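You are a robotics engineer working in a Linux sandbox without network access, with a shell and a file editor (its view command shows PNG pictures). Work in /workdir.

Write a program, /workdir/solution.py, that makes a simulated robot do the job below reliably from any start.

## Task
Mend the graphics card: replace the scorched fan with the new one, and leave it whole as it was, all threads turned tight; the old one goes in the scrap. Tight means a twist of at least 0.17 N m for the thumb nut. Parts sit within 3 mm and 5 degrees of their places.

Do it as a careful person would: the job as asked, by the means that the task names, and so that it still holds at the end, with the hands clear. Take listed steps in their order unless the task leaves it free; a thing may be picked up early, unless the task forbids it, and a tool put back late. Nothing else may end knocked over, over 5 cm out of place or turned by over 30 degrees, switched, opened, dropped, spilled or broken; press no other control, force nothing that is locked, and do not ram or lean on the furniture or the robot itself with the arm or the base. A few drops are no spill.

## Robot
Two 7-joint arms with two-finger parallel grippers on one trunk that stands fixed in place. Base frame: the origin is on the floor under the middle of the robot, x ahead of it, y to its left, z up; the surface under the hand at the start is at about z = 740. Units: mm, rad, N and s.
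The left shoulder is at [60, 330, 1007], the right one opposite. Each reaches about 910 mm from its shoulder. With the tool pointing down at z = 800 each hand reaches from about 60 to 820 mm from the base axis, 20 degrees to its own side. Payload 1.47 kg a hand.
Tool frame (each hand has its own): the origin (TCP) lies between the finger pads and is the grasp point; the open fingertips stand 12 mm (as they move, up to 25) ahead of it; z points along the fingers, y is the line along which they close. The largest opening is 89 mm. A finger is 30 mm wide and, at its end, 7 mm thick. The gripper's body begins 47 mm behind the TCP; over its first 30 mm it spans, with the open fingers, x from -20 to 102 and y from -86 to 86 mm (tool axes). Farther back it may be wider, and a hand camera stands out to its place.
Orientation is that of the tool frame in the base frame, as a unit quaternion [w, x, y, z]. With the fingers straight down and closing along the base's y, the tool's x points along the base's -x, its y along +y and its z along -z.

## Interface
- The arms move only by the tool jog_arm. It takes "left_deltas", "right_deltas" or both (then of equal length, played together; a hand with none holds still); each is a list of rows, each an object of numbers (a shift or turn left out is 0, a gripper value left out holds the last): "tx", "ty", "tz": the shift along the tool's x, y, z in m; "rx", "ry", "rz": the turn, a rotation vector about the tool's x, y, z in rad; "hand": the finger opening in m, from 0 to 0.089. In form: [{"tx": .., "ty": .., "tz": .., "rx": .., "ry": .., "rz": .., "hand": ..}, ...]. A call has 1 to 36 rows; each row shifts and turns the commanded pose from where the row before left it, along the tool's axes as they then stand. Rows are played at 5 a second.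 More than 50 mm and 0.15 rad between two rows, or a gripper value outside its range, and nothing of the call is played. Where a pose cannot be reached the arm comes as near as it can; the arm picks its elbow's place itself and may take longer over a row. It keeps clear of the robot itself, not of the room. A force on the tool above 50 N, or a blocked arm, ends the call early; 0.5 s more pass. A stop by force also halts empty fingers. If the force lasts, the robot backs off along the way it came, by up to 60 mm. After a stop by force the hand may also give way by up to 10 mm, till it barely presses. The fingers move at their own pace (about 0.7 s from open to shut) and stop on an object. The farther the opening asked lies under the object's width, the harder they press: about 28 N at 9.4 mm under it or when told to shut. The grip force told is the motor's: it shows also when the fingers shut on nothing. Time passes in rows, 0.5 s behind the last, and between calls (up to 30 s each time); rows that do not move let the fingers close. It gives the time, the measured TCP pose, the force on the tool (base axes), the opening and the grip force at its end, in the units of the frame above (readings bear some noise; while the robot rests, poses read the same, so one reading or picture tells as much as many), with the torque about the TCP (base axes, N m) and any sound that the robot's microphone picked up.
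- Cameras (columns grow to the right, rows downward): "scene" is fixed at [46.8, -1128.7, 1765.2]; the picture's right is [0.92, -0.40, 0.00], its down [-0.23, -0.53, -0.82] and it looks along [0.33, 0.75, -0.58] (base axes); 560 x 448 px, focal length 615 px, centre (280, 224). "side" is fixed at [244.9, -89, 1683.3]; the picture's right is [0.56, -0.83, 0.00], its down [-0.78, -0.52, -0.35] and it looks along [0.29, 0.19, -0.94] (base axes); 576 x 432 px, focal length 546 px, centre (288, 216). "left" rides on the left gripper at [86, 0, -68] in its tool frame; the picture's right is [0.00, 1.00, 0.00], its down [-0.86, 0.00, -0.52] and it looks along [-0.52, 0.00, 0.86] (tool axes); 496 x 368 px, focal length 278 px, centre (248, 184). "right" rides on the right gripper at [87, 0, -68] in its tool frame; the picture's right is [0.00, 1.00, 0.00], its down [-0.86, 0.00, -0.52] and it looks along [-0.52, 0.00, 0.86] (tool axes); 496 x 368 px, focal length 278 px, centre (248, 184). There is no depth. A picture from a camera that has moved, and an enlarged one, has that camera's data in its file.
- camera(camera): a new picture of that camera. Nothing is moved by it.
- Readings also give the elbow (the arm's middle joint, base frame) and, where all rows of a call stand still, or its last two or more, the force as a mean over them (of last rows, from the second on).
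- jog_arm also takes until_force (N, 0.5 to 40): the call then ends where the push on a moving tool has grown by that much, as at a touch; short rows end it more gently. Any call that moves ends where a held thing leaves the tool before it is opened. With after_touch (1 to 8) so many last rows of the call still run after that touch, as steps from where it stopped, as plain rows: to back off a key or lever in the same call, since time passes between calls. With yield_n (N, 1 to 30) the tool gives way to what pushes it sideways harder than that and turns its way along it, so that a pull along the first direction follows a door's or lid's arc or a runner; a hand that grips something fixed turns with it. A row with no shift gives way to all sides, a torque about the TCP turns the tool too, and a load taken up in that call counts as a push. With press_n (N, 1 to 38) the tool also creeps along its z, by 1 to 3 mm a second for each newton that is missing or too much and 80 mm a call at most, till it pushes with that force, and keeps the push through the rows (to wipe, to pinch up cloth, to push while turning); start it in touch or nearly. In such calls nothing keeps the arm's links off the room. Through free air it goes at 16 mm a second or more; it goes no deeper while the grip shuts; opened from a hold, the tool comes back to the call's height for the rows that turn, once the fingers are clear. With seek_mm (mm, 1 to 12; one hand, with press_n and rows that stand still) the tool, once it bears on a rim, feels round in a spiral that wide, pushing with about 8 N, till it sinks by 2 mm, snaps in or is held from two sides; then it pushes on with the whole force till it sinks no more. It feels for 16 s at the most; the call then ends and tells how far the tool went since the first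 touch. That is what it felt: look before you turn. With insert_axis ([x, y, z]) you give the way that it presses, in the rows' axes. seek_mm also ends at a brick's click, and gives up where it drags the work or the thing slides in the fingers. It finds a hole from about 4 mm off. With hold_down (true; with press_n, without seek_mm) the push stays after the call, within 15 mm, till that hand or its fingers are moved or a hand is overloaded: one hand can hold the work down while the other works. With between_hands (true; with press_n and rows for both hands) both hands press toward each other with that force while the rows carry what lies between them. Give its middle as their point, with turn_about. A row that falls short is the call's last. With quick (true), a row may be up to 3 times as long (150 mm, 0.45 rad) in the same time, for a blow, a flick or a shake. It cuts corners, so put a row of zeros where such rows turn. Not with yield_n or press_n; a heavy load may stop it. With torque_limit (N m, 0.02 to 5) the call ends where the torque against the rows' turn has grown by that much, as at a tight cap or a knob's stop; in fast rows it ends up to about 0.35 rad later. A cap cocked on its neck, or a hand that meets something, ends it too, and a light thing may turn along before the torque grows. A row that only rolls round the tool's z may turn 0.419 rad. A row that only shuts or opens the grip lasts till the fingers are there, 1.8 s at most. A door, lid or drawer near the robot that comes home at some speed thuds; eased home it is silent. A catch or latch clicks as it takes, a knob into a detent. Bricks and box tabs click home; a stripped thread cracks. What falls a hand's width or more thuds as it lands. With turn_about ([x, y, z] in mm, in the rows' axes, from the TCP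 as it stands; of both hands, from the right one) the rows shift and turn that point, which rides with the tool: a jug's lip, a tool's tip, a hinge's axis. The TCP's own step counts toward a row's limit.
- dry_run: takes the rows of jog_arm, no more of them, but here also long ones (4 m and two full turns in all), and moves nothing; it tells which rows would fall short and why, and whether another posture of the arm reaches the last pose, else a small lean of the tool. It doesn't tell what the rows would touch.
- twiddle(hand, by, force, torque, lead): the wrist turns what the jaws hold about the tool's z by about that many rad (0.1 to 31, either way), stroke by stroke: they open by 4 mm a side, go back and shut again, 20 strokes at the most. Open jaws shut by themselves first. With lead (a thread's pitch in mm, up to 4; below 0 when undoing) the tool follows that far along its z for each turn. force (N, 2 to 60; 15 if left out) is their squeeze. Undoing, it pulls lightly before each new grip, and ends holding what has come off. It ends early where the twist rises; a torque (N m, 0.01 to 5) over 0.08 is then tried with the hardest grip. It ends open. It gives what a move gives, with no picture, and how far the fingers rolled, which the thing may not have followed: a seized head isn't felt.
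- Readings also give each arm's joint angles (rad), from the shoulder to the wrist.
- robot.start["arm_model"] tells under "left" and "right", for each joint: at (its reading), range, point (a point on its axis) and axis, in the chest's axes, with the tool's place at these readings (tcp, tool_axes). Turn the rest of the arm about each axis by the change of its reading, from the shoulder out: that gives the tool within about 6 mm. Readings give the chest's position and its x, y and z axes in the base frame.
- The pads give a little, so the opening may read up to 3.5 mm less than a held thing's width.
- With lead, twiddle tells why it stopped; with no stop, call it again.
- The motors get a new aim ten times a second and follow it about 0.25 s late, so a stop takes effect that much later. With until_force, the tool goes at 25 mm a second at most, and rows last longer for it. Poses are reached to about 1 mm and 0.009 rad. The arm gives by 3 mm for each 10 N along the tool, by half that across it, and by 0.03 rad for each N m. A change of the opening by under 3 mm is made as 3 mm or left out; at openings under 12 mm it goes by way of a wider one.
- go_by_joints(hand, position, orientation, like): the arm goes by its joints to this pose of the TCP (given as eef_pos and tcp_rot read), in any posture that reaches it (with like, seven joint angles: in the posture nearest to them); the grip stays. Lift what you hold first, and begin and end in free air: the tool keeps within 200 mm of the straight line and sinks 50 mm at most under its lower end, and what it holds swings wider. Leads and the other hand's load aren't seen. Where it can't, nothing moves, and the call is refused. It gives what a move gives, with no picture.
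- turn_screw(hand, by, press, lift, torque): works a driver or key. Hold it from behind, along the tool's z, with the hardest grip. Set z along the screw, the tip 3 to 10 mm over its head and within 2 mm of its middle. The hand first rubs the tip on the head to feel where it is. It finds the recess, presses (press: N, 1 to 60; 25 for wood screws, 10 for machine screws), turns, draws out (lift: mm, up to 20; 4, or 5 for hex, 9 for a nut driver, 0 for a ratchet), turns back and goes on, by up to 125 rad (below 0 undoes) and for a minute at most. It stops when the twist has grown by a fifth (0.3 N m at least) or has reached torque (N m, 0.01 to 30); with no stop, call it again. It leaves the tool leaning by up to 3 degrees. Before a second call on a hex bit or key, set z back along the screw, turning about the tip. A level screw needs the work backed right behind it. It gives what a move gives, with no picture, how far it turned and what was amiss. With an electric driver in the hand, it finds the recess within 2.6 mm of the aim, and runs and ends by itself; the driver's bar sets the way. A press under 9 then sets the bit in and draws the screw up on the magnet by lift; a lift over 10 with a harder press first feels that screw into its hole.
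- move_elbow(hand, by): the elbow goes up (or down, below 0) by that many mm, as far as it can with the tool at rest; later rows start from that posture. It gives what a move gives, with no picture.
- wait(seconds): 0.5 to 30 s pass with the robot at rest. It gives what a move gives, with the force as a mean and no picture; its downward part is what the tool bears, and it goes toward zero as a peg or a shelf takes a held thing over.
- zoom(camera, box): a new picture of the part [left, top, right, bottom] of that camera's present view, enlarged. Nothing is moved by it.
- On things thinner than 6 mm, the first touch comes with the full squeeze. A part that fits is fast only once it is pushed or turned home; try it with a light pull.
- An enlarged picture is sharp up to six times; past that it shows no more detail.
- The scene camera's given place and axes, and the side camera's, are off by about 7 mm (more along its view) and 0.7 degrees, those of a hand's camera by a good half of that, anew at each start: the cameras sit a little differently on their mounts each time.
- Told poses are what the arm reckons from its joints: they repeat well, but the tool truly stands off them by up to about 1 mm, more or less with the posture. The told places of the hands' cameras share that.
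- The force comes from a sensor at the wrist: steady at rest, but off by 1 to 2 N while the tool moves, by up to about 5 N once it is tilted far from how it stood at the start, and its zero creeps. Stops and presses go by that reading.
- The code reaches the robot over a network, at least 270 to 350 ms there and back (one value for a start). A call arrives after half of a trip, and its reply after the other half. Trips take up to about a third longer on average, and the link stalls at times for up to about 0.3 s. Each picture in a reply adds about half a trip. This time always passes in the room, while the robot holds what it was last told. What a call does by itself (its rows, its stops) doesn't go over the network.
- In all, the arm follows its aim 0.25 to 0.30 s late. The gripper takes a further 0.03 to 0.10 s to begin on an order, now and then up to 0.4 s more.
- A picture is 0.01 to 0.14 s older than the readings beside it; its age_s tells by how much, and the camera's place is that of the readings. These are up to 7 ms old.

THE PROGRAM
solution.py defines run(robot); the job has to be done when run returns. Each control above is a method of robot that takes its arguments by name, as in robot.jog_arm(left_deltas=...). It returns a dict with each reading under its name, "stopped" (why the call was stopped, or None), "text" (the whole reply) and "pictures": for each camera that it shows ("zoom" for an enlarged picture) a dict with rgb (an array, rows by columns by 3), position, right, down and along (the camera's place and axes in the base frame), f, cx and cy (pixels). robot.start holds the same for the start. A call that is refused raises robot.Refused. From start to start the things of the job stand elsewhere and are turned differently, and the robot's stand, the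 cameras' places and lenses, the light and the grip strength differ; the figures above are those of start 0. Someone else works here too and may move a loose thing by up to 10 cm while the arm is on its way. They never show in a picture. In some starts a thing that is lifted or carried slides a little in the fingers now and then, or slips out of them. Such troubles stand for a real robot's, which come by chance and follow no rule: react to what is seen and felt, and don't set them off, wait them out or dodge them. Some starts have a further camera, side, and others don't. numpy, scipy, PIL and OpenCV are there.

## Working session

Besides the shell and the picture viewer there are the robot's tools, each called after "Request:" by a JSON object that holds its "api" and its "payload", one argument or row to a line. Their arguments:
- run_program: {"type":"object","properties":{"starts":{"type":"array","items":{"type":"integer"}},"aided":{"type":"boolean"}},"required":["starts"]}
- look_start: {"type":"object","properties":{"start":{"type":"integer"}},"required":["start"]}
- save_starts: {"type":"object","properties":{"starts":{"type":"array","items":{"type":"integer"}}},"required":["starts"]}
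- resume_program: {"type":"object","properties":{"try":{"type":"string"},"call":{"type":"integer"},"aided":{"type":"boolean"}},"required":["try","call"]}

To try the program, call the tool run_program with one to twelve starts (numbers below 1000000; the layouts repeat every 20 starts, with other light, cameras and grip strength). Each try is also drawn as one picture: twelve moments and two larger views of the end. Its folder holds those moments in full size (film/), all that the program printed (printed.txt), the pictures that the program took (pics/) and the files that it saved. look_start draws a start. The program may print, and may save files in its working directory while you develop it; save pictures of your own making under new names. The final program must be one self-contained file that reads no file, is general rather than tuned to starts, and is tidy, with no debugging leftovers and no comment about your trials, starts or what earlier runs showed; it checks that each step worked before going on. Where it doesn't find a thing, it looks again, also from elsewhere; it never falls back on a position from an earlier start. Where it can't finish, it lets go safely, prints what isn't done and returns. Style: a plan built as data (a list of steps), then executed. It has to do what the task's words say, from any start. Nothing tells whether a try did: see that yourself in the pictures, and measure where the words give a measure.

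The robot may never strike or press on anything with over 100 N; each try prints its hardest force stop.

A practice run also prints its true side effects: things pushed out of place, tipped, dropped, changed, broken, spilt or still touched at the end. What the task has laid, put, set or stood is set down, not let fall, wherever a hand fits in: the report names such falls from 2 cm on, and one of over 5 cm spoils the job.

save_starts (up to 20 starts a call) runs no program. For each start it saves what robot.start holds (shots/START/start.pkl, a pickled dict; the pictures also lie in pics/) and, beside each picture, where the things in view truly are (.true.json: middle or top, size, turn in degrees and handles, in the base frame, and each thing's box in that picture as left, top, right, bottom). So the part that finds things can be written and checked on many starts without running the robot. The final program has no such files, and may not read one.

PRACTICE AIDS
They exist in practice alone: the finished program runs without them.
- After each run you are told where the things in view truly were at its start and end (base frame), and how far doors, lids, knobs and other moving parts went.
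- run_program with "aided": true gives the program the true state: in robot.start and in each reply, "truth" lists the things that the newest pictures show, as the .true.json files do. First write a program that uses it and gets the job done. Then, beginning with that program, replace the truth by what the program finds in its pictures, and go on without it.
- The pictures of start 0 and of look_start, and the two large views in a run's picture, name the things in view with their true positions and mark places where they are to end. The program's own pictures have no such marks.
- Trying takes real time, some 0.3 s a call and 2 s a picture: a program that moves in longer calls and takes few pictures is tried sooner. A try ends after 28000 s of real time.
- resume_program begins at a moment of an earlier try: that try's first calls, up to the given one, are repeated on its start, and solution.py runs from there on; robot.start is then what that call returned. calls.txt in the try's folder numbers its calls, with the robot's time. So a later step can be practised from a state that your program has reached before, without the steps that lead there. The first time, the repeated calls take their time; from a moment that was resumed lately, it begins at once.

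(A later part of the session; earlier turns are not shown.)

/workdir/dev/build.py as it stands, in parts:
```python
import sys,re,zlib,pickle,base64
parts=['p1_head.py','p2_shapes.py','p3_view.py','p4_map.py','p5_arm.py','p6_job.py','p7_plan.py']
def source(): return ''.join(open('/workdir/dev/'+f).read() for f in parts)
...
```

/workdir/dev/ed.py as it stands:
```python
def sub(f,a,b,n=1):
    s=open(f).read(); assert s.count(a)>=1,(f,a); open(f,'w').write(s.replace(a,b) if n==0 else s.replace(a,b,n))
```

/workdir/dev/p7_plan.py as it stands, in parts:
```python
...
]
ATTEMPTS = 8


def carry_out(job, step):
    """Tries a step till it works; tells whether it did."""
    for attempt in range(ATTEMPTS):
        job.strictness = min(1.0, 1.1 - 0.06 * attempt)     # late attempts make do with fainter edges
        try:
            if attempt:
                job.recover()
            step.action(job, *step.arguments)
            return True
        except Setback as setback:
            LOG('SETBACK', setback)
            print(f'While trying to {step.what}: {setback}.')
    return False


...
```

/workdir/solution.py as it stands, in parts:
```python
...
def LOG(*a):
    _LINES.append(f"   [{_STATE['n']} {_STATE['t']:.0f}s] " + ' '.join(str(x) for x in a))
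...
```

```bash
cd /workdir/dev && grep -l Traceback ../runs/0[45]*/log.txt | head; python3 - <<'E'
from ed import sub
sub('p7_plan.py', """        except Setback as setback:
            LOG('SETBACK', setback)
""", """        except SETBACKS as setback:
            LOG('SETBACK', setback)
""")
sub('p7_plan.py', """            except Setback as setback:
                print(f'While letting go""", """            except SETBACKS as setback:
                print(f'While letting go""")
sub('p7_plan.py', """ATTEMPTS = 8
""", """ATTEMPTS = 8
SETBACKS = (Setback, ValueError, cv2.error)     # the last two come of a picture that the fits cannot use
""")
E
python3 build.py final && awk 'length>120{print FILENAME": "FNR": "length}' ../solution.py; grep -c "LOG" ../solution.py; grep -n "#" ../solution.py | grep -v -- "-----" | cut -c1-150; mkdir -p bak6 && cp p*.py ../solution.py bak6/
```

```text
built 1603 lines
0
78:# Weights on a picture whose colours are scaled so that bare wood is neutral.
86:# An edge point is seen where its face is turned AWAY from the camera, TOWARD it, or ALWAYS.
140:FAN_AT, STUD_AT = 47.0, 42.0        # from the card's middle, along it and across it
144:NUT_RESTS = (0.0, 0.82, math.pi / 2, math.pi)       # the tilts at which a nut can lie on a flat surface
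186:# How a part goes on the card: it is looked at from `up` and `back` of its place, where `pin` shows. It comes
187:# to `rest` so far above its seat, or stands `depth` higher on the pin's top; tries lie `spacing` apart.
216:MOUNT_SCALE = 200.0     # turns in a fit are counted as mm at this distance
309:# How far a fit may shift and turn a pose: in its plane, also up and down, or in every way.
518:TIP = 24.5      # the fingertips, ahead of the TCP
555:    ELBOW_LEAN = 0.45       # the elbow is kept leaning in, away from the wall
556:    NEAREST = 215.0         # how near the wrist can come to the shoulder and to the chest
687:FARTHEST_RIGHT = -200       # the left hand takes nothing from beyond this
691:CALIBRATION_VIEWS = [(-0.3, 230, -10), (-1.6, 150, 20), (-0.3, 112, 35), (1.0, 150, 20)]    # heading, height, back
693:STEEPEST = 0.96     # the most the hand can lean over the table
696:STROKE = 0.415      # the fingers may turn a nut this far each way before they meet the shroud's grip
697:FREE_STROKES = 42   # so many strokes leave a nut short of the shroud
698:TIGHT, FIRM = 0.2, 0.24     # N m: the least twist that will do, and the twist to stop at
699:PUSH = 4.0          # a push this deep presses the card on the table, so that it does not turn along
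755:                if self.arm.leftmost() > self.room.wall - 80:       # straight moves let the elbow drift
996:        support = 0.33 if kind is NEW_FAN else 0.5      # in the hand's shadow, little but a fan's inner rim shows
1077:        if touched and part.misses % 2 == 0:    # as high in two places: it has slid in the fingers
1090:        elif pitch > 0.5:       # leaning sideways, the hand does not line up with the forearm
1107:                    if pitch > 0.5:     # the hand comes over the spot upright, and the nut may roll on
1309:        # The shoulder changes its posture with the hand well inward, where the elbow stays clear of the wall.
1475:        sunk = middle[2] < floor + 4.3      # into a fan's opening
1576:SETBACKS = (Setback, ValueError, cv2.error)     # the last two come of a picture that the fits cannot use
1582:        job.strictness = min(1.0, 1.1 - 0.06 * attempt)     # late attempts make do with fainter edges
```

Request:
{"api": "run_program", "payload": {
  "starts": [300,321,342,363,384,405,426,447,468,489,510,531]
}}

```text
start 300: the program ran to its end; ended at 1046 s after 364 calls; force stops 0; side effects: none; picture: runs/058_start300/film.png
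truly, at the start (base frame, mm): graphics card middle [506.0, 136.0, 769.0], turned -100.0 degrees; fan shroud middle [508.0, 135.0, 784.0], turned -100.0 degrees; fan middle [545.0, 372.0, 750.0], turned 153.0 degrees; fan middle [499.0, 89.0, 778.0], turned -100.0 degrees; thumb nut middle [466.0, 143.0, 794.0], turned -100.0 degrees; thumb nut middle [549.0, 128.0, 794.0], turned -100.0 degrees; scorched fan middle [516.0, 182.0, 778.0], turned -100.0 degrees; scrap top [550.0, -98.0, 744.0], turned 108.0 degrees; scrap tray middle [550.0, -98.0, 750.0], turned -72.0 degrees; key switch middle [470.0, -215.0, 748.0], turned -90.0 degrees; key switch middle [520.0, -215.0, 748.0], turned -90.0 degrees; key switch middle [570.0, -215.0, 748.0], turned -90.0 degrees; key switch middle [470.0, -265.0, 748.0], turned -90.0 degrees; key switch middle [520.0, -265.0, 748.0], turned -90.0 degrees; key switch middle [570.0, -265.0, 748.0], turned -90.0 degrees; gold knob middle [625.0, -240.0, 748.0], turned -90.0 degrees
truly, at the end (base frame, mm): graphics card middle [504.0, 139.0, 769.0], turned -99.0 degrees; fan shroud middle [506.0, 138.0, 784.0], turned -99.0 degrees; fan middle [514.0, 184.0, 778.0], turned 130.0 degrees; fan middle [499.0, 91.0, 778.0], turned -100.0 degrees; thumb nut middle [465.0, 144.0, 794.0], turned 5.0 degrees; thumb nut middle [548.0, 131.0, 794.0], turned 5.0 degrees; scorched fan middle [552.0, -98.0, 754.0], turned -123.0 degrees; scrap top [550.0, -98.0, 744.0], turned 108.0 degrees; keypad circuit board middle [380.0, -315.0, 763.0], turned -90.0 degrees; key switch middle [470.0, -265.0, 748.0], turned -90.0 degrees; switch plate middle [380.0, -485.0, 756.0], turned -90.0 degrees; key switch middle [470.0, -215.0, 748.0],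 turned -90.0 degrees; key switch middle [520.0, -265.0, 748.0], turned -90.0 degrees; macro pad case middle [522.0, -400.0, 750.0], turned -90.0 degrees; plate rest middle [380.0, -485.0, 747.0], turned -90.0 degrees; key switch middle [520.0, -215.0, 748.0], turned -90.0 degrees
Done: the new fan is in, both nuts are tight and the scorched fan is in the scrap.

start 321: the program ran to its end; ended at 1012 s after 368 calls; force stops 0; side effects: none; picture: runs/058_start321/film.png
truly, at the start (base frame, mm): graphics card middle [554.0, 207.0, 769.0], turned -91.0 degrees; fan shroud middle [556.0, 206.0, 784.0], turned -91.0 degrees; fan middle [566.0, 420.0, 750.0], turned -20.0 degrees; fan middle [554.0, 159.0, 778.0], turned -91.0 degrees; thumb nut middle [514.0, 207.0, 794.0], turned -91.0 degrees; thumb nut middle [598.0, 205.0, 794.0], turned -91.0 degrees; scorched fan middle [557.0, 253.0, 778.0], turned -91.0 degrees; scrap top [544.0, -13.0, 744.0], turned 77.0 degrees; scrap tray middle [544.0, -13.0, 750.0], turned -103.0 degrees; key switch middle [570.0, -115.0, 748.0], turned -90.0 degrees; key switch middle [620.0, -115.0, 748.0], turned -90.0 degrees; key switch middle [570.0, -165.0, 748.0], turned -90.0 degrees; keypad circuit board middle [480.0, -215.0, 763.0], turned -90.0 degrees; key switch middle [620.0, -165.0, 748.0], turned -90.0 degrees; key switch middle [670.0, -115.0, 748.0], turned -90.0 degrees; key switch middle [670.0, -165.0, 748.0], turned -90.0 degrees
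truly, at the end (base frame, mm): graphics card middle [550.0, 209.0, 769.0], turned -91.0 degrees; fan shroud middle [552.0, 209.0, 784.0], turned -91.0 degrees; fan middle [554.0, 255.0, 778.0], turned -39.0 degrees; fan middle [552.0, 161.0, 778.0], turned -92.0 degrees; thumb nut middle [510.0, 209.0, 794.0], turned 10.0 degrees; thumb nut middle [594.0, 207.0, 794.0], turned 11.0 degrees; scorched fan middle [545.0, -13.0, 754.0], turned -117.0 degrees; scrap top [544.0, -13.0, 744.0], turned 77.0 degrees; switch plate middle [480.0, -385.0, 756.0], turned -90.0 degrees; plate rest middle [480.0, -385.0, 747.0], turned -90.0 degrees; keypad circuit board middle [480.0, -215.0, 763.0], turned -90.0 degrees; macro pad case middle [622.0, -300.0, 750.0], turned -90.0 degrees; key switch middle [570.0, -165.0, 748.0], turned -90.0 degrees; scrap tray middle [544.0, -13.0, 750.0], turned -103.0 degrees; key switch middle [570.0, -115.0, 748.0], turned -90.0 degrees; key switch middle [620.0, -165.0, 748.0], turned -90.0 degrees
Done: the new fan is in, both nuts are tight and the scorched fan is in the scrap.

start 342: the program ran to its end; ended at 1049 s after 379 calls; force stops 0; side effects: none; picture: runs/058_start342/film.png
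truly, at the start (base frame, mm): graphics card middle [633.0, 116.0, 769.0], turned -87.0 degrees; fan shroud middle [635.0, 116.0, 784.0], turned -87.0 degrees; fan middle [602.0, 348.0, 750.0], turned 166.0 degrees; fan middle [638.0, 69.0, 778.0], turned -87.0 degrees; thumb nut middle [593.0, 114.0, 794.0], turned -87.0 degrees; thumb nut middle [677.0, 118.0, 794.0], turned -87.0 degrees; scorched fan middle [633.0, 163.0, 778.0], turned -87.0 degrees; scrap top [485.0, -19.0, 744.0], turned 86.0 degrees; scrap tray middle [485.0, -19.0, 750.0], turned -94.0 degrees; key switch middle [520.0, -215.0, 748.0], turned -90.0 degrees; key switch middle [570.0, -215.0, 748.0], turned -90.0 degrees; key switch middle [520.0, -265.0, 748.0], turned -90.0 degrees; keypad circuit board middle [430.0, -315.0, 763.0], turned -90.0 degrees; key switch middle [570.0, -265.0, 748.0], turned -90.0 degrees; key switch middle [620.0, -215.0, 748.0], turned -90.0 degrees; key switch middle [620.0, -265.0, 748.0], turned -90.0 degrees
truly, at the end (base frame, mm): graphics card middle [633.0, 118.0, 769.0], turned -86.0 degrees; fan shroud middle [635.0, 118.0, 784.0], turned -86.0 degrees; fan middle [632.0, 165.0, 778.0], turned 148.0 degrees; fan middle [638.0, 70.0, 778.0], turned -87.0 degrees; thumb nut middle [593.0, 115.0, 794.0], turned 18.0 degrees; thumb nut middle [677.0, 121.0, 794.0], turned 15.0 degrees; scorched fan middle [486.0, -18.0, 754.0], turned -110.0 degrees; scrap top [485.0, -19.0, 744.0], turned 86.0 degrees; keypad circuit board middle [430.0, -315.0, 763.0], turned -90.0 degrees; switch plate middle [430.0, -485.0, 756.0], turned -90.0 degrees; key switch middle [520.0, -265.0, 748.0], turned -90.0 degrees; plate rest middle [430.0, -485.0, 747.0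], turned -90.0 degrees; key switch middle [520.0, -215.0, 748.0], turned -90.0 degrees; key switch middle [570.0, -265.0, 748.0], turned -90.0 degrees; macro pad case middle [573.0, -400.0, 750.0], turned -90.0 degrees; key switch middle [570.0, -215.0, 748.0], turned -90.0 degrees
Done: the new fan is in, both nuts are tight and the scorched fan is in the scrap.

start 363: the program ran to its end; ended at 1048 s after 376 calls; force stops 0; side effects: none; picture: runs/058_start363/film.png
truly, at the start (base frame, mm): graphics card middle [695.0, 129.0, 769.0], turned -100.0 degrees; fan shroud middle [696.0, 128.0, 784.0], turned -100.0 degrees; fan middle [600.0, 337.0, 750.0], turned -174.0 degrees; fan middle [688.0, 82.0, 778.0], turned -100.0 degrees; thumb nut middle [655.0, 135.0, 794.0], turned -100.0 degrees; thumb nut middle [738.0, 121.0, 794.0], turned -100.0 degrees; scorched fan middle [704.0, 175.0, 778.0], turned -100.0 degrees; scrap top [593.0, -97.0, 744.0], turned 60.0 degrees; scrap tray middle [593.0, -97.0, 750.0], turned -120.0 degrees; key switch middle [620.0, -215.0, 748.0], turned -90.0 degrees; keypad circuit board middle [530.0, -315.0, 763.0], turned -90.0 degrees; key switch middle [620.0, -265.0, 748.0], turned -90.0 degrees; key switch middle [670.0, -215.0, 748.0], turned -90.0 degrees; key switch middle [670.0, -265.0, 748.0], turned -90.0 degrees; key switch middle [720.0, -215.0, 748.0], turned -90.0 degrees; key switch middle [720.0, -265.0, 748.0], turned -90.0 degrees
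truly, at the end (base frame, mm): graphics card middle [683.0, 133.0, 769.0], turned -100.0 degrees; fan shroud middle [685.0, 132.0, 784.0], turned -100.0 degrees; fan middle [693.0, 179.0, 778.0], turned 172.0 degrees; fan middle [677.0, 86.0, 778.0], turned -100.0 degrees; thumb nut middle [643.0, 139.0, 794.0], turned 0.0 degrees; thumb nut middle [726.0, 125.0, 794.0], turned 0.0 degrees; scorched fan middle [594.0, -97.0, 754.0], turned -125.0 degrees; scrap top [593.0, -97.0, 744.0], turned 60.0 degrees; keypad circuit board middle [530.0, -315.0, 763.0], turned -90.0 degrees; switch plate middle [530.0, -485.0, 756.0], turned -90.0 degrees; plate rest middle [530.0, -485.0, 747.0], turned -90.0 degrees; key switch middle [620.0, -265.0, 748.0], turned -90.0 degrees; key switch middle [620.0, -215.0, 748.0], turned -90.0 degrees; key switch middle [670.0, -265.0, 748.0], turned -90.0 degrees; macro pad case middle [672.0, -400.0, 750.0], turned -90.0 degrees; key switch middle [670.0, -215.0, 748.0], turned -90.0 degrees
Done: the new fan is in, both nuts are tight and the scorched fan is in the scrap.

start 384: the program ran to its end; ended at 1006 s after 355 calls; force stops 0; side effects: none; picture: runs/058_start384/film.png
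truly, at the start (base frame, mm): graphics card middle [511.0, 137.0, 769.0], turned -60.0 degrees; fan shroud middle [513.0, 137.0, 784.0], turned -60.0 degrees; fan middle [554.0, 378.0, 750.0], turned 144.0 degrees; fan middle [537.0, 96.0, 778.0], turned -60.0 degrees; thumb nut middle [477.0, 116.0, 794.0], turned -60.0 degrees; thumb nut middle [550.0, 158.0, 794.0], turned -60.0 degrees; scorched fan middle [490.0, 178.0, 778.0], turned -60.0 degrees; scrap top [599.0, -94.0, 744.0], turned 100.0 degrees; key switch middle [520.0, -215.0, 748.0], turned -90.0 degrees; scrap tray middle [599.0, -94.0, 750.0], turned -80.0 degrees; key switch middle [570.0, -215.0, 748.0], turned -90.0 degrees; key switch middle [520.0, -265.0, 748.0], turned -90.0 degrees; key switch middle [620.0, -215.0, 748.0], turned -90.0 degrees; key switch middle [570.0, -265.0, 748.0], turned -90.0 degrees; keypad circuit board middle [430.0, -315.0, 763.0], turned -90.0 degrees; board rest middle [430.0, -315.0, 747.0], turned -90.0 degrees
truly, at the end (base frame, mm): graphics card middle [509.0, 137.0, 769.0], turned -60.0 degrees; fan shroud middle [511.0, 137.0, 784.0], turned -60.0 degrees; fan middle [488.0, 178.0, 778.0], turned 119.0 degrees; fan middle [535.0, 97.0, 778.0], turned -60.0 degrees; thumb nut middle [475.0, 116.0, 794.0], turned 52.0 degrees; thumb nut middle [548.0, 159.0, 794.0], turned 55.0 degrees; scorched fan middle [600.0, -95.0, 754.0], turned -79.0 degrees; scrap top [599.0, -94.0, 744.0], turned 100.0 degrees; keypad circuit board middle [430.0, -315.0, 763.0], turned -90.0 degrees; board rest middle [430.0, -315.0, 747.0], turned -90.0 degrees; switch plate middle [430.0, -485.0, 756.0], turned -90.0 degrees; key switch middle [520.0, -265.0, 748.0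], turned -90.0 degrees; plate rest middle [430.0, -485.0, 747.0], turned -90.0 degrees; key switch middle [520.0, -215.0, 748.0], turned -90.0 degrees; key switch middle [570.0, -265.0, 748.0], turned -90.0 degrees; macro pad case middle [573.0, -400.0, 750.0], turned -90.0 degrees
Done: the new fan is in, both nuts are tight and the scorched fan is in the scrap.

start 405: the program ran to its end; ended at 1027 s after 370 calls; force stops 0; side effects: none; picture: runs/058_start405/film.png
truly, at the start (base frame, mm): graphics card middle [577.0, 175.0, 769.0], turned -111.0 degrees; fan shroud middle [578.0, 173.0, 784.0], turned -111.0 degrees; fan middle [783.0, 117.0, 750.0], turned 103.0 degrees; fan middle [561.0, 130.0, 778.0], turned -111.0 degrees; thumb nut middle [539.0, 189.0, 794.0], turned -111.0 degrees; thumb nut middle [617.0, 158.0, 794.0], turned -111.0 degrees; scorched fan middle [595.0, 217.0, 778.0], turned -111.0 degrees; scrap top [606.0, -54.0, 744.0], turned 69.0 degrees; scrap tray middle [606.0, -54.0, 750.0], turned -111.0 degrees; key switch middle [620.0, -215.0, 748.0], turned -90.0 degrees; key switch middle [670.0, -215.0, 748.0], turned -90.0 degrees; key switch middle [620.0, -265.0, 748.0], turned -90.0 degrees; keypad circuit board middle [530.0, -315.0, 763.0], turned -90.0 degrees; key switch middle [670.0, -265.0, 748.0], turned -90.0 degrees; key switch middle [720.0, -215.0, 748.0], turned -90.0 degrees; key switch middle [720.0, -265.0, 748.0], turned -90.0 degrees
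truly, at the end (base frame, mm): graphics card middle [575.0, 177.0, 769.0], turned -110.0 degrees; fan shroud middle [575.0, 175.0, 784.0], turned -110.0 degrees; fan middle [592.0, 220.0, 778.0], turned 108.0 degrees; fan middle [560.0, 132.0, 778.0], turned -111.0 degrees; thumb nut middle [537.0, 190.0, 794.0], turned -8.0 degrees; thumb nut middle [616.0, 161.0, 794.0], turned -8.0 degrees; scorched fan middle [607.0, -54.0, 754.0], turned -134.0 degrees; scrap top [606.0, -54.0, 744.0], turned 69.0 degrees; keypad circuit board middle [530.0, -315.0, 763.0], turned -90.0 degrees; switch plate middle [530.0, -485.0, 756.0], turned -90.0 degrees; plate rest middle [530.0, -485.0, 747.0], turned -90.0 degrees; key switch middle [620.0, -265.0, 748.0], turned -90.0 degrees; key switch middle [620.0, -215.0, 748.0], turned -90.0 degrees; key switch middle [670.0, -265.0, 748.0], turned -90.0 degrees; macro pad case middle [673.0, -400.0, 750.0], turned -90.0 degrees; key switch middle [670.0, -215.0, 748.0], turned -90.0 degrees
Done: the new fan is in, both nuts are tight and the scorched fan is in the scrap.

start 426: the program ran to its end; ended at 1056 s after 374 calls; force stops 0; side effects: none; picture: runs/058_start426/film.png
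truly, at the start (base frame, mm): graphics card middle [418.0, 194.0, 769.0], turned -95.0 degrees; fan shroud middle [420.0, 193.0, 784.0], turned -95.0 degrees; fan middle [570.0, 193.0, 750.0], turned 118.0 degrees; fan middle [416.0, 146.0, 778.0], turned -95.0 degrees; thumb nut middle [379.0, 197.0, 794.0], turned -95.0 degrees; thumb nut middle [462.0, 189.0, 794.0], turned -95.0 degrees; scorched fan middle [425.0, 240.0, 778.0], turned -95.0 degrees; scrap top [490.0, -62.0, 744.0], turned 108.0 degrees; scrap tray middle [490.0, -62.0, 750.0], turned -72.0 degrees; leaflet middle [753.0, 175.0, 873.0], turned -90.0 degrees; key switch middle [520.0, -215.0, 748.0], turned -90.0 degrees; key switch middle [470.0, -215.0, 748.0], turned -90.0 degrees; key switch middle [420.0, -215.0, 748.0], turned -90.0 degrees; gold knob middle [575.0, -240.0, 748.0], turned -90.0 degrees; key switch middle [520.0, -265.0, 748.0], turned -90.0 degrees; key switch middle [470.0, -265.0, 748.0], turned -90.0 degrees
truly, at the end (base frame, mm): graphics card middle [417.0, 197.0, 769.0], turned -96.0 degrees; fan shroud middle [419.0, 196.0, 784.0], turned -96.0 degrees; fan middle [424.0, 243.0, 778.0], turned 108.0 degrees; fan middle [414.0, 149.0, 778.0], turned -97.0 degrees; thumb nut middle [377.0, 200.0, 794.0], turned 9.0 degrees; thumb nut middle [461.0, 191.0, 794.0], turned 3.0 degrees; scorched fan middle [492.0, -62.0, 754.0], turned -120.0 degrees; scrap top [490.0, -62.0, 744.0], turned 108.0 degrees; keypad circuit board middle [330.0, -315.0, 763.0], turned -90.0 degrees; key switch middle [420.0, -265.0, 748.0], turned -90.0 degrees; macro pad case middle [472.0, -400.0, 750.0], turned -90.0 degrees; key switch middle [470.0, -265.0, 748.0], turned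 -90.0 degrees; key switch middle [420.0, -215.0, 748.0], turned -90.0 degrees; switch plate middle [330.0, -485.0, 756.0], turned -90.0 degrees; key switch middle [470.0, -215.0, 748.0], turned -90.0 degrees; leaflet middle [753.0, 175.0, 873.0], turned -90.0 degrees
Done: the new fan is in, both nuts are tight and the scorched fan is in the scrap.

start 447: the program ran to its end; ended at 1041 s after 376 calls; force stops 0; side effects: none; picture: runs/058_start447/film.png
truly, at the start (base frame, mm): graphics card middle [611.0, 174.0, 769.0], turned -55.0 degrees; fan shroud middle [614.0, 175.0, 784.0], turned -55.0 degrees; fan middle [720.0, 385.0, 750.0], turned 15.0 degrees; fan middle [641.0, 137.0, 778.0], turned -55.0 degrees; thumb nut middle [579.0, 150.0, 794.0], turned -55.0 degrees; thumb nut middle [648.0, 199.0, 794.0], turned -55.0 degrees; scorched fan middle [586.0, 213.0, 778.0], turned -55.0 degrees; scrap top [563.0, -50.0, 744.0], turned 123.0 degrees; scrap tray middle [563.0, -50.0, 750.0], turned -57.0 degrees; key switch middle [570.0, -165.0, 748.0], turned -90.0 degrees; key switch middle [570.0, -215.0, 748.0], turned -90.0 degrees; keypad circuit board middle [480.0, -265.0, 763.0], turned -90.0 degrees; key switch middle [620.0, -165.0, 748.0], turned -90.0 degrees; key switch middle [620.0, -215.0, 748.0], turned -90.0 degrees; key switch middle [670.0, -165.0, 748.0], turned -90.0 degrees; key switch middle [670.0, -215.0, 748.0], turned -90.0 degrees
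truly, at the end (base frame, mm): graphics card middle [611.0, 173.0, 769.0], turned -55.0 degrees; fan shroud middle [613.0, 172.0, 784.0], turned -54.0 degrees; fan middle [586.0, 211.0, 778.0], turned -2.0 degrees; fan middle [641.0, 135.0, 778.0], turned -55.0 degrees; thumb nut middle [579.0, 149.0, 794.0], turned 46.0 degrees; thumb nut middle [647.0, 198.0, 794.0], turned 47.0 degrees; scorched fan middle [564.0, -48.0, 754.0], turned -79.0 degrees; scrap top [563.0, -50.0, 744.0], turned 123.0 degrees; keypad circuit board middle [480.0, -265.0, 763.0], turned -90.0 degrees; switch plate middle [480.0, -435.0, 756.0], turned -90.0 degrees; plate rest middle [480.0, -435.0, 747.0], turned -90.0 degrees; key switch middle [570.0, -215.0, 748.0], turned -90.0 degrees; macro pad case middle [623.0, -350.0, 750.0], turned -90.0 degrees; key switch middle [570.0, -165.0, 748.0], turned -90.0 degrees; key switch middle [620.0, -215.0, 748.0], turned -90.0 degrees; key switch middle [620.0, -165.0, 748.0], turned -90.0 degrees
Done: the new fan is in, both nuts are tight and the scorched fan is in the scrap.

start 468: the program ran to its end; ended at 1066 s after 392 calls; force stops 0; side effects: none; picture: runs/058_start468/film.png
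truly, at the start (base frame, mm): graphics card middle [706.0, 128.0, 769.0], turned -90.0 degrees; fan shroud middle [708.0, 128.0, 784.0], turned -90.0 degrees; fan middle [556.0, 94.0, 750.0], turned 21.0 degrees; fan middle [708.0, 81.0, 778.0], turned -90.0 degrees; thumb nut middle [666.0, 127.0, 794.0], turned -90.0 degrees; thumb nut middle [750.0, 128.0, 794.0], turned -90.0 degrees; scorched fan middle [708.0, 175.0, 778.0], turned -90.0 degrees; scrap top [597.0, -125.0, 744.0], turned 86.0 degrees; scrap tray middle [597.0, -125.0, 750.0], turned -94.0 degrees; key switch middle [570.0, -215.0, 748.0], turned -90.0 degrees; keypad circuit board middle [480.0, -315.0, 763.0], turned -90.0 degrees; key switch middle [570.0, -265.0, 748.0], turned -90.0 degrees; key switch middle [620.0, -215.0, 748.0], turned -90.0 degrees; key switch middle [620.0, -265.0, 748.0], turned -90.0 degrees; key switch middle [670.0, -215.0, 748.0], turned -90.0 degrees; key switch middle [670.0, -265.0, 748.0], turned -90.0 degrees
truly, at the end (base frame, mm): graphics card middle [687.0, 128.0, 769.0], turned -91.0 degrees; fan shroud middle [689.0, 128.0, 784.0], turned -92.0 degrees; fan middle [690.0, 174.0, 778.0], turned 33.0 degrees; fan middle [688.0, 80.0, 778.0], turned -91.0 degrees; thumb nut middle [647.0, 129.0, 794.0], turned 10.0 degrees; thumb nut middle [731.0, 127.0, 794.0], turned 7.0 degrees; scorched fan middle [598.0, -124.0, 754.0], turned -115.0 degrees; scrap top [597.0, -125.0, 744.0], turned 86.0 degrees; keypad circuit board middle [480.0, -315.0, 763.0], turned -90.0 degrees; switch plate middle [480.0, -485.0, 756.0], turned -90.0 degrees; plate rest middle [480.0, -485.0, 747.0], turned -90.0 degrees; key switch middle [570.0, -265.0, 748.0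], turned -90.0 degrees; key switch middle [570.0, -215.0, 748.0], turned -90.0 degrees; key switch middle [620.0, -265.0, 748.0], turned -90.0 degrees; macro pad case middle [622.0, -400.0, 750.0], turned -90.0 degrees; key switch middle [620.0, -215.0, 748.0], turned -90.0 degrees
Done: the new fan is in, both nuts are tight and the scorched fan is in the scrap.

start 489: the program ran to its end; ended at 1042 s after 371 calls; force stops 0; side effects: none; picture: runs/058_start489/film.png
truly, at the start (base frame, mm): graphics card middle [481.0, 117.0, 769.0], turned -85.0 degrees; fan shroud middle [483.0, 116.0, 784.0], turned -85.0 degrees; fan middle [628.0, 147.0, 750.0], turned 78.0 degrees; fan middle [487.0, 69.0, 778.0], turned -85.0 degrees; thumb nut middle [441.0, 112.0, 794.0], turned -85.0 degrees; thumb nut middle [525.0, 120.0, 794.0], turned -85.0 degrees; scorched fan middle [478.0, 163.0, 778.0], turned -85.0 degrees; scrap top [589.0, -103.0, 744.0], turned 112.0 degrees; scrap tray middle [589.0, -103.0, 750.0], turned -68.0 degrees; key switch middle [520.0, -215.0, 748.0], turned -90.0 degrees; key switch middle [570.0, -215.0, 748.0], turned -90.0 degrees; key switch middle [520.0, -265.0, 748.0], turned -90.0 degrees; key switch middle [620.0, -215.0, 748.0], turned -90.0 degrees; key switch middle [570.0, -265.0, 748.0], turned -90.0 degrees; keypad circuit board middle [430.0, -315.0, 763.0], turned -90.0 degrees; key switch middle [620.0, -265.0, 748.0], turned -90.0 degrees
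truly, at the end (base frame, mm): graphics card middle [477.0, 118.0, 769.0], turned -84.0 degrees; fan shroud middle [479.0, 117.0, 784.0], turned -84.0 degrees; fan middle [474.0, 164.0, 778.0], turned 79.0 degrees; fan middle [484.0, 71.0, 778.0], turned -84.0 degrees; thumb nut middle [437.0, 112.0, 794.0], turned 15.0 degrees; thumb nut middle [520.0, 122.0, 794.0], turned 19.0 degrees; scorched fan middle [590.0, -102.0, 754.0], turned -102.0 degrees; scrap top [589.0, -103.0, 744.0], turned 112.0 degrees; keypad circuit board middle [430.0, -315.0, 763.0], turned -90.0 degrees; switch plate middle [430.0, -485.0, 756.0], turned -90.0 degrees; key switch middle [520.0, -265.0, 748.0], turned -90.0 degrees; plate rest middle [430.0, -485.0, 747.0], turned -90.0 degrees; key switch middle [520.0, -215.0, 748.0], turned -90.0 degrees; key switch middle [570.0, -265.0, 748.0], turned -90.0 degrees; macro pad case middle [573.0, -400.0, 750.0], turned -90.0 degrees; key switch middle [570.0, -215.0, 748.0], turned -90.0 degrees
Done: the new fan is in, both nuts are tight and the scorched fan is in the scrap.

start 510: the program ran to its end; ended at 1046 s after 382 calls; force stops 0; side effects: none; picture: runs/058_start510/film.png
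truly, at the start (base frame, mm): graphics card middle [708.0, 214.0, 769.0], turned -95.0 degrees; fan shroud middle [710.0, 213.0, 784.0], turned -95.0 degrees; fan middle [517.0, 219.0, 750.0], turned 129.0 degrees; fan middle [706.0, 166.0, 778.0], turned -95.0 degrees; thumb nut middle [668.0, 217.0, 794.0], turned -95.0 degrees; thumb nut middle [752.0, 209.0, 794.0], turned -95.0 degrees; scorched fan middle [714.0, 260.0, 778.0], turned -95.0 degrees; scrap top [541.0, -55.0, 744.0], turned 101.0 degrees; scrap tray middle [541.0, -55.0, 750.0], turned -79.0 degrees; key switch middle [570.0, -165.0, 748.0], turned -90.0 degrees; key switch middle [620.0, -165.0, 748.0], turned -90.0 degrees; key switch middle [570.0, -215.0, 748.0], turned -90.0 degrees; key switch middle [670.0, -165.0, 748.0], turned -90.0 degrees; key switch middle [620.0, -215.0, 748.0], turned -90.0 degrees; keypad circuit board middle [480.0, -265.0, 763.0], turned -90.0 degrees; key switch middle [670.0, -215.0, 748.0], turned -90.0 degrees
truly, at the end (base frame, mm): graphics card middle [708.0, 214.0, 769.0], turned -95.0 degrees; fan shroud middle [710.0, 213.0, 784.0], turned -95.0 degrees; fan middle [714.0, 260.0, 778.0], turned 137.0 degrees; fan middle [706.0, 166.0, 778.0], turned -95.0 degrees; thumb nut middle [668.0, 216.0, 794.0], turned 4.0 degrees; thumb nut middle [752.0, 209.0, 794.0], turned 1.0 degrees; scorched fan middle [542.0, -54.0, 754.0], turned -128.0 degrees; scrap top [541.0, -55.0, 744.0], turned 101.0 degrees; keypad circuit board middle [480.0, -265.0, 763.0], turned -90.0 degrees; switch plate middle [480.0, -435.0, 756.0], turned -90.0 degrees; plate rest middle [480.0, -435.0, 747.0], turned -90.0 degrees; key switch middle [570.0, -215.0, 748.0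], turned -90.0 degrees; macro pad case middle [622.0, -350.0, 750.0], turned -90.0 degrees; key switch middle [570.0, -165.0, 748.0], turned -90.0 degrees; key switch middle [620.0, -215.0, 748.0], turned -90.0 degrees; key switch middle [620.0, -165.0, 748.0], turned -90.0 degrees
Done: the new fan is in, both nuts are tight and the scorched fan is in the scrap.

start 531: the program ran to its end; ended at 1012 s after 370 calls; force stops 0; side effects: none; picture: runs/058_start531/film.png
truly, at the start (base frame, mm): graphics card middle [486.0, 150.0, 769.0], turned -88.0 degrees; fan shroud middle [488.0, 150.0, 784.0], turned -88.0 degrees; fan middle [497.0, 357.0, 750.0], turned -125.0 degrees; fan middle [490.0, 103.0, 778.0], turned -88.0 degrees; thumb nut middle [446.0, 148.0, 794.0], turned -88.0 degrees; thumb nut middle [530.0, 151.0, 794.0], turned -88.0 degrees; scorched fan middle [486.0, 197.0, 778.0], turned -88.0 degrees; scrap top [440.0, -59.0, 744.0], turned 101.0 degrees; scrap tray middle [440.0, -59.0, 750.0], turned -79.0 degrees; key switch middle [470.0, -165.0, 748.0], turned -90.0 degrees; key switch middle [520.0, -165.0, 748.0], turned -90.0 degrees; key switch middle [570.0, -165.0, 748.0], turned -90.0 degrees; key switch middle [470.0, -215.0, 748.0], turned -90.0 degrees; key switch middle [520.0, -215.0, 748.0], turned -90.0 degrees; key switch middle [570.0, -215.0, 748.0], turned -90.0 degrees; gold knob middle [625.0, -190.0, 748.0], turned -90.0 degrees
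truly, at the end (base frame, mm): graphics card middle [484.0, 151.0, 769.0], turned -87.0 degrees; fan shroud middle [485.0, 150.0, 784.0], turned -87.0 degrees; fan middle [483.0, 197.0, 778.0], turned -145.0 degrees; fan middle [489.0, 104.0, 778.0], turned -88.0 degrees; thumb nut middle [444.0, 148.0, 794.0], turned 16.0 degrees; thumb nut middle [528.0, 153.0, 794.0], turned 14.0 degrees; scorched fan middle [443.0, -58.0, 754.0], turned -117.0 degrees; scrap top [440.0, -59.0, 744.0], turned 101.0 degrees; keypad circuit board middle [380.0, -265.0, 763.0], turned -90.0 degrees; switch plate middle [380.0, -435.0, 756.0], turned -90.0 degrees; plate rest middle [380.0, -435.0, 747.0], turned -90.0 degrees; macro pad case middle [522.0, -350.0, 750.0], turned -90.0 degrees; key switch middle [470.0, -215.0, 748.0], turned -90.0 degrees; key switch middle [520.0, -215.0, 748.0], turned -90.0 degrees; key switch middle [470.0, -165.0, 748.0], turned -90.0 degrees; key switch middle [520.0, -165.0, 748.0], turned -90.0 degrees
Done: the new fan is in, both nuts are tight and the scorched fan is in the scrap.
```

```bash
cd /workdir && wc -l solution.py && cmp solution.py dev/bak6/solution.py && echo same; ls dev/bak6; ls | tail -20
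```

```text
1603 solution.py
same
p1_head.py
p2_shapes.py
p3_view.py
p4_map.py
p5_arm.py
p6_job.py
p7_plan.py
solution.py
dev
gl.sh
kin.py
lg.sh
lib0.py
lv.sh
mm.py
mont.py
pics
runs
shots
sl.py
solution.py
start0
t.png
t.py
tab.py
```

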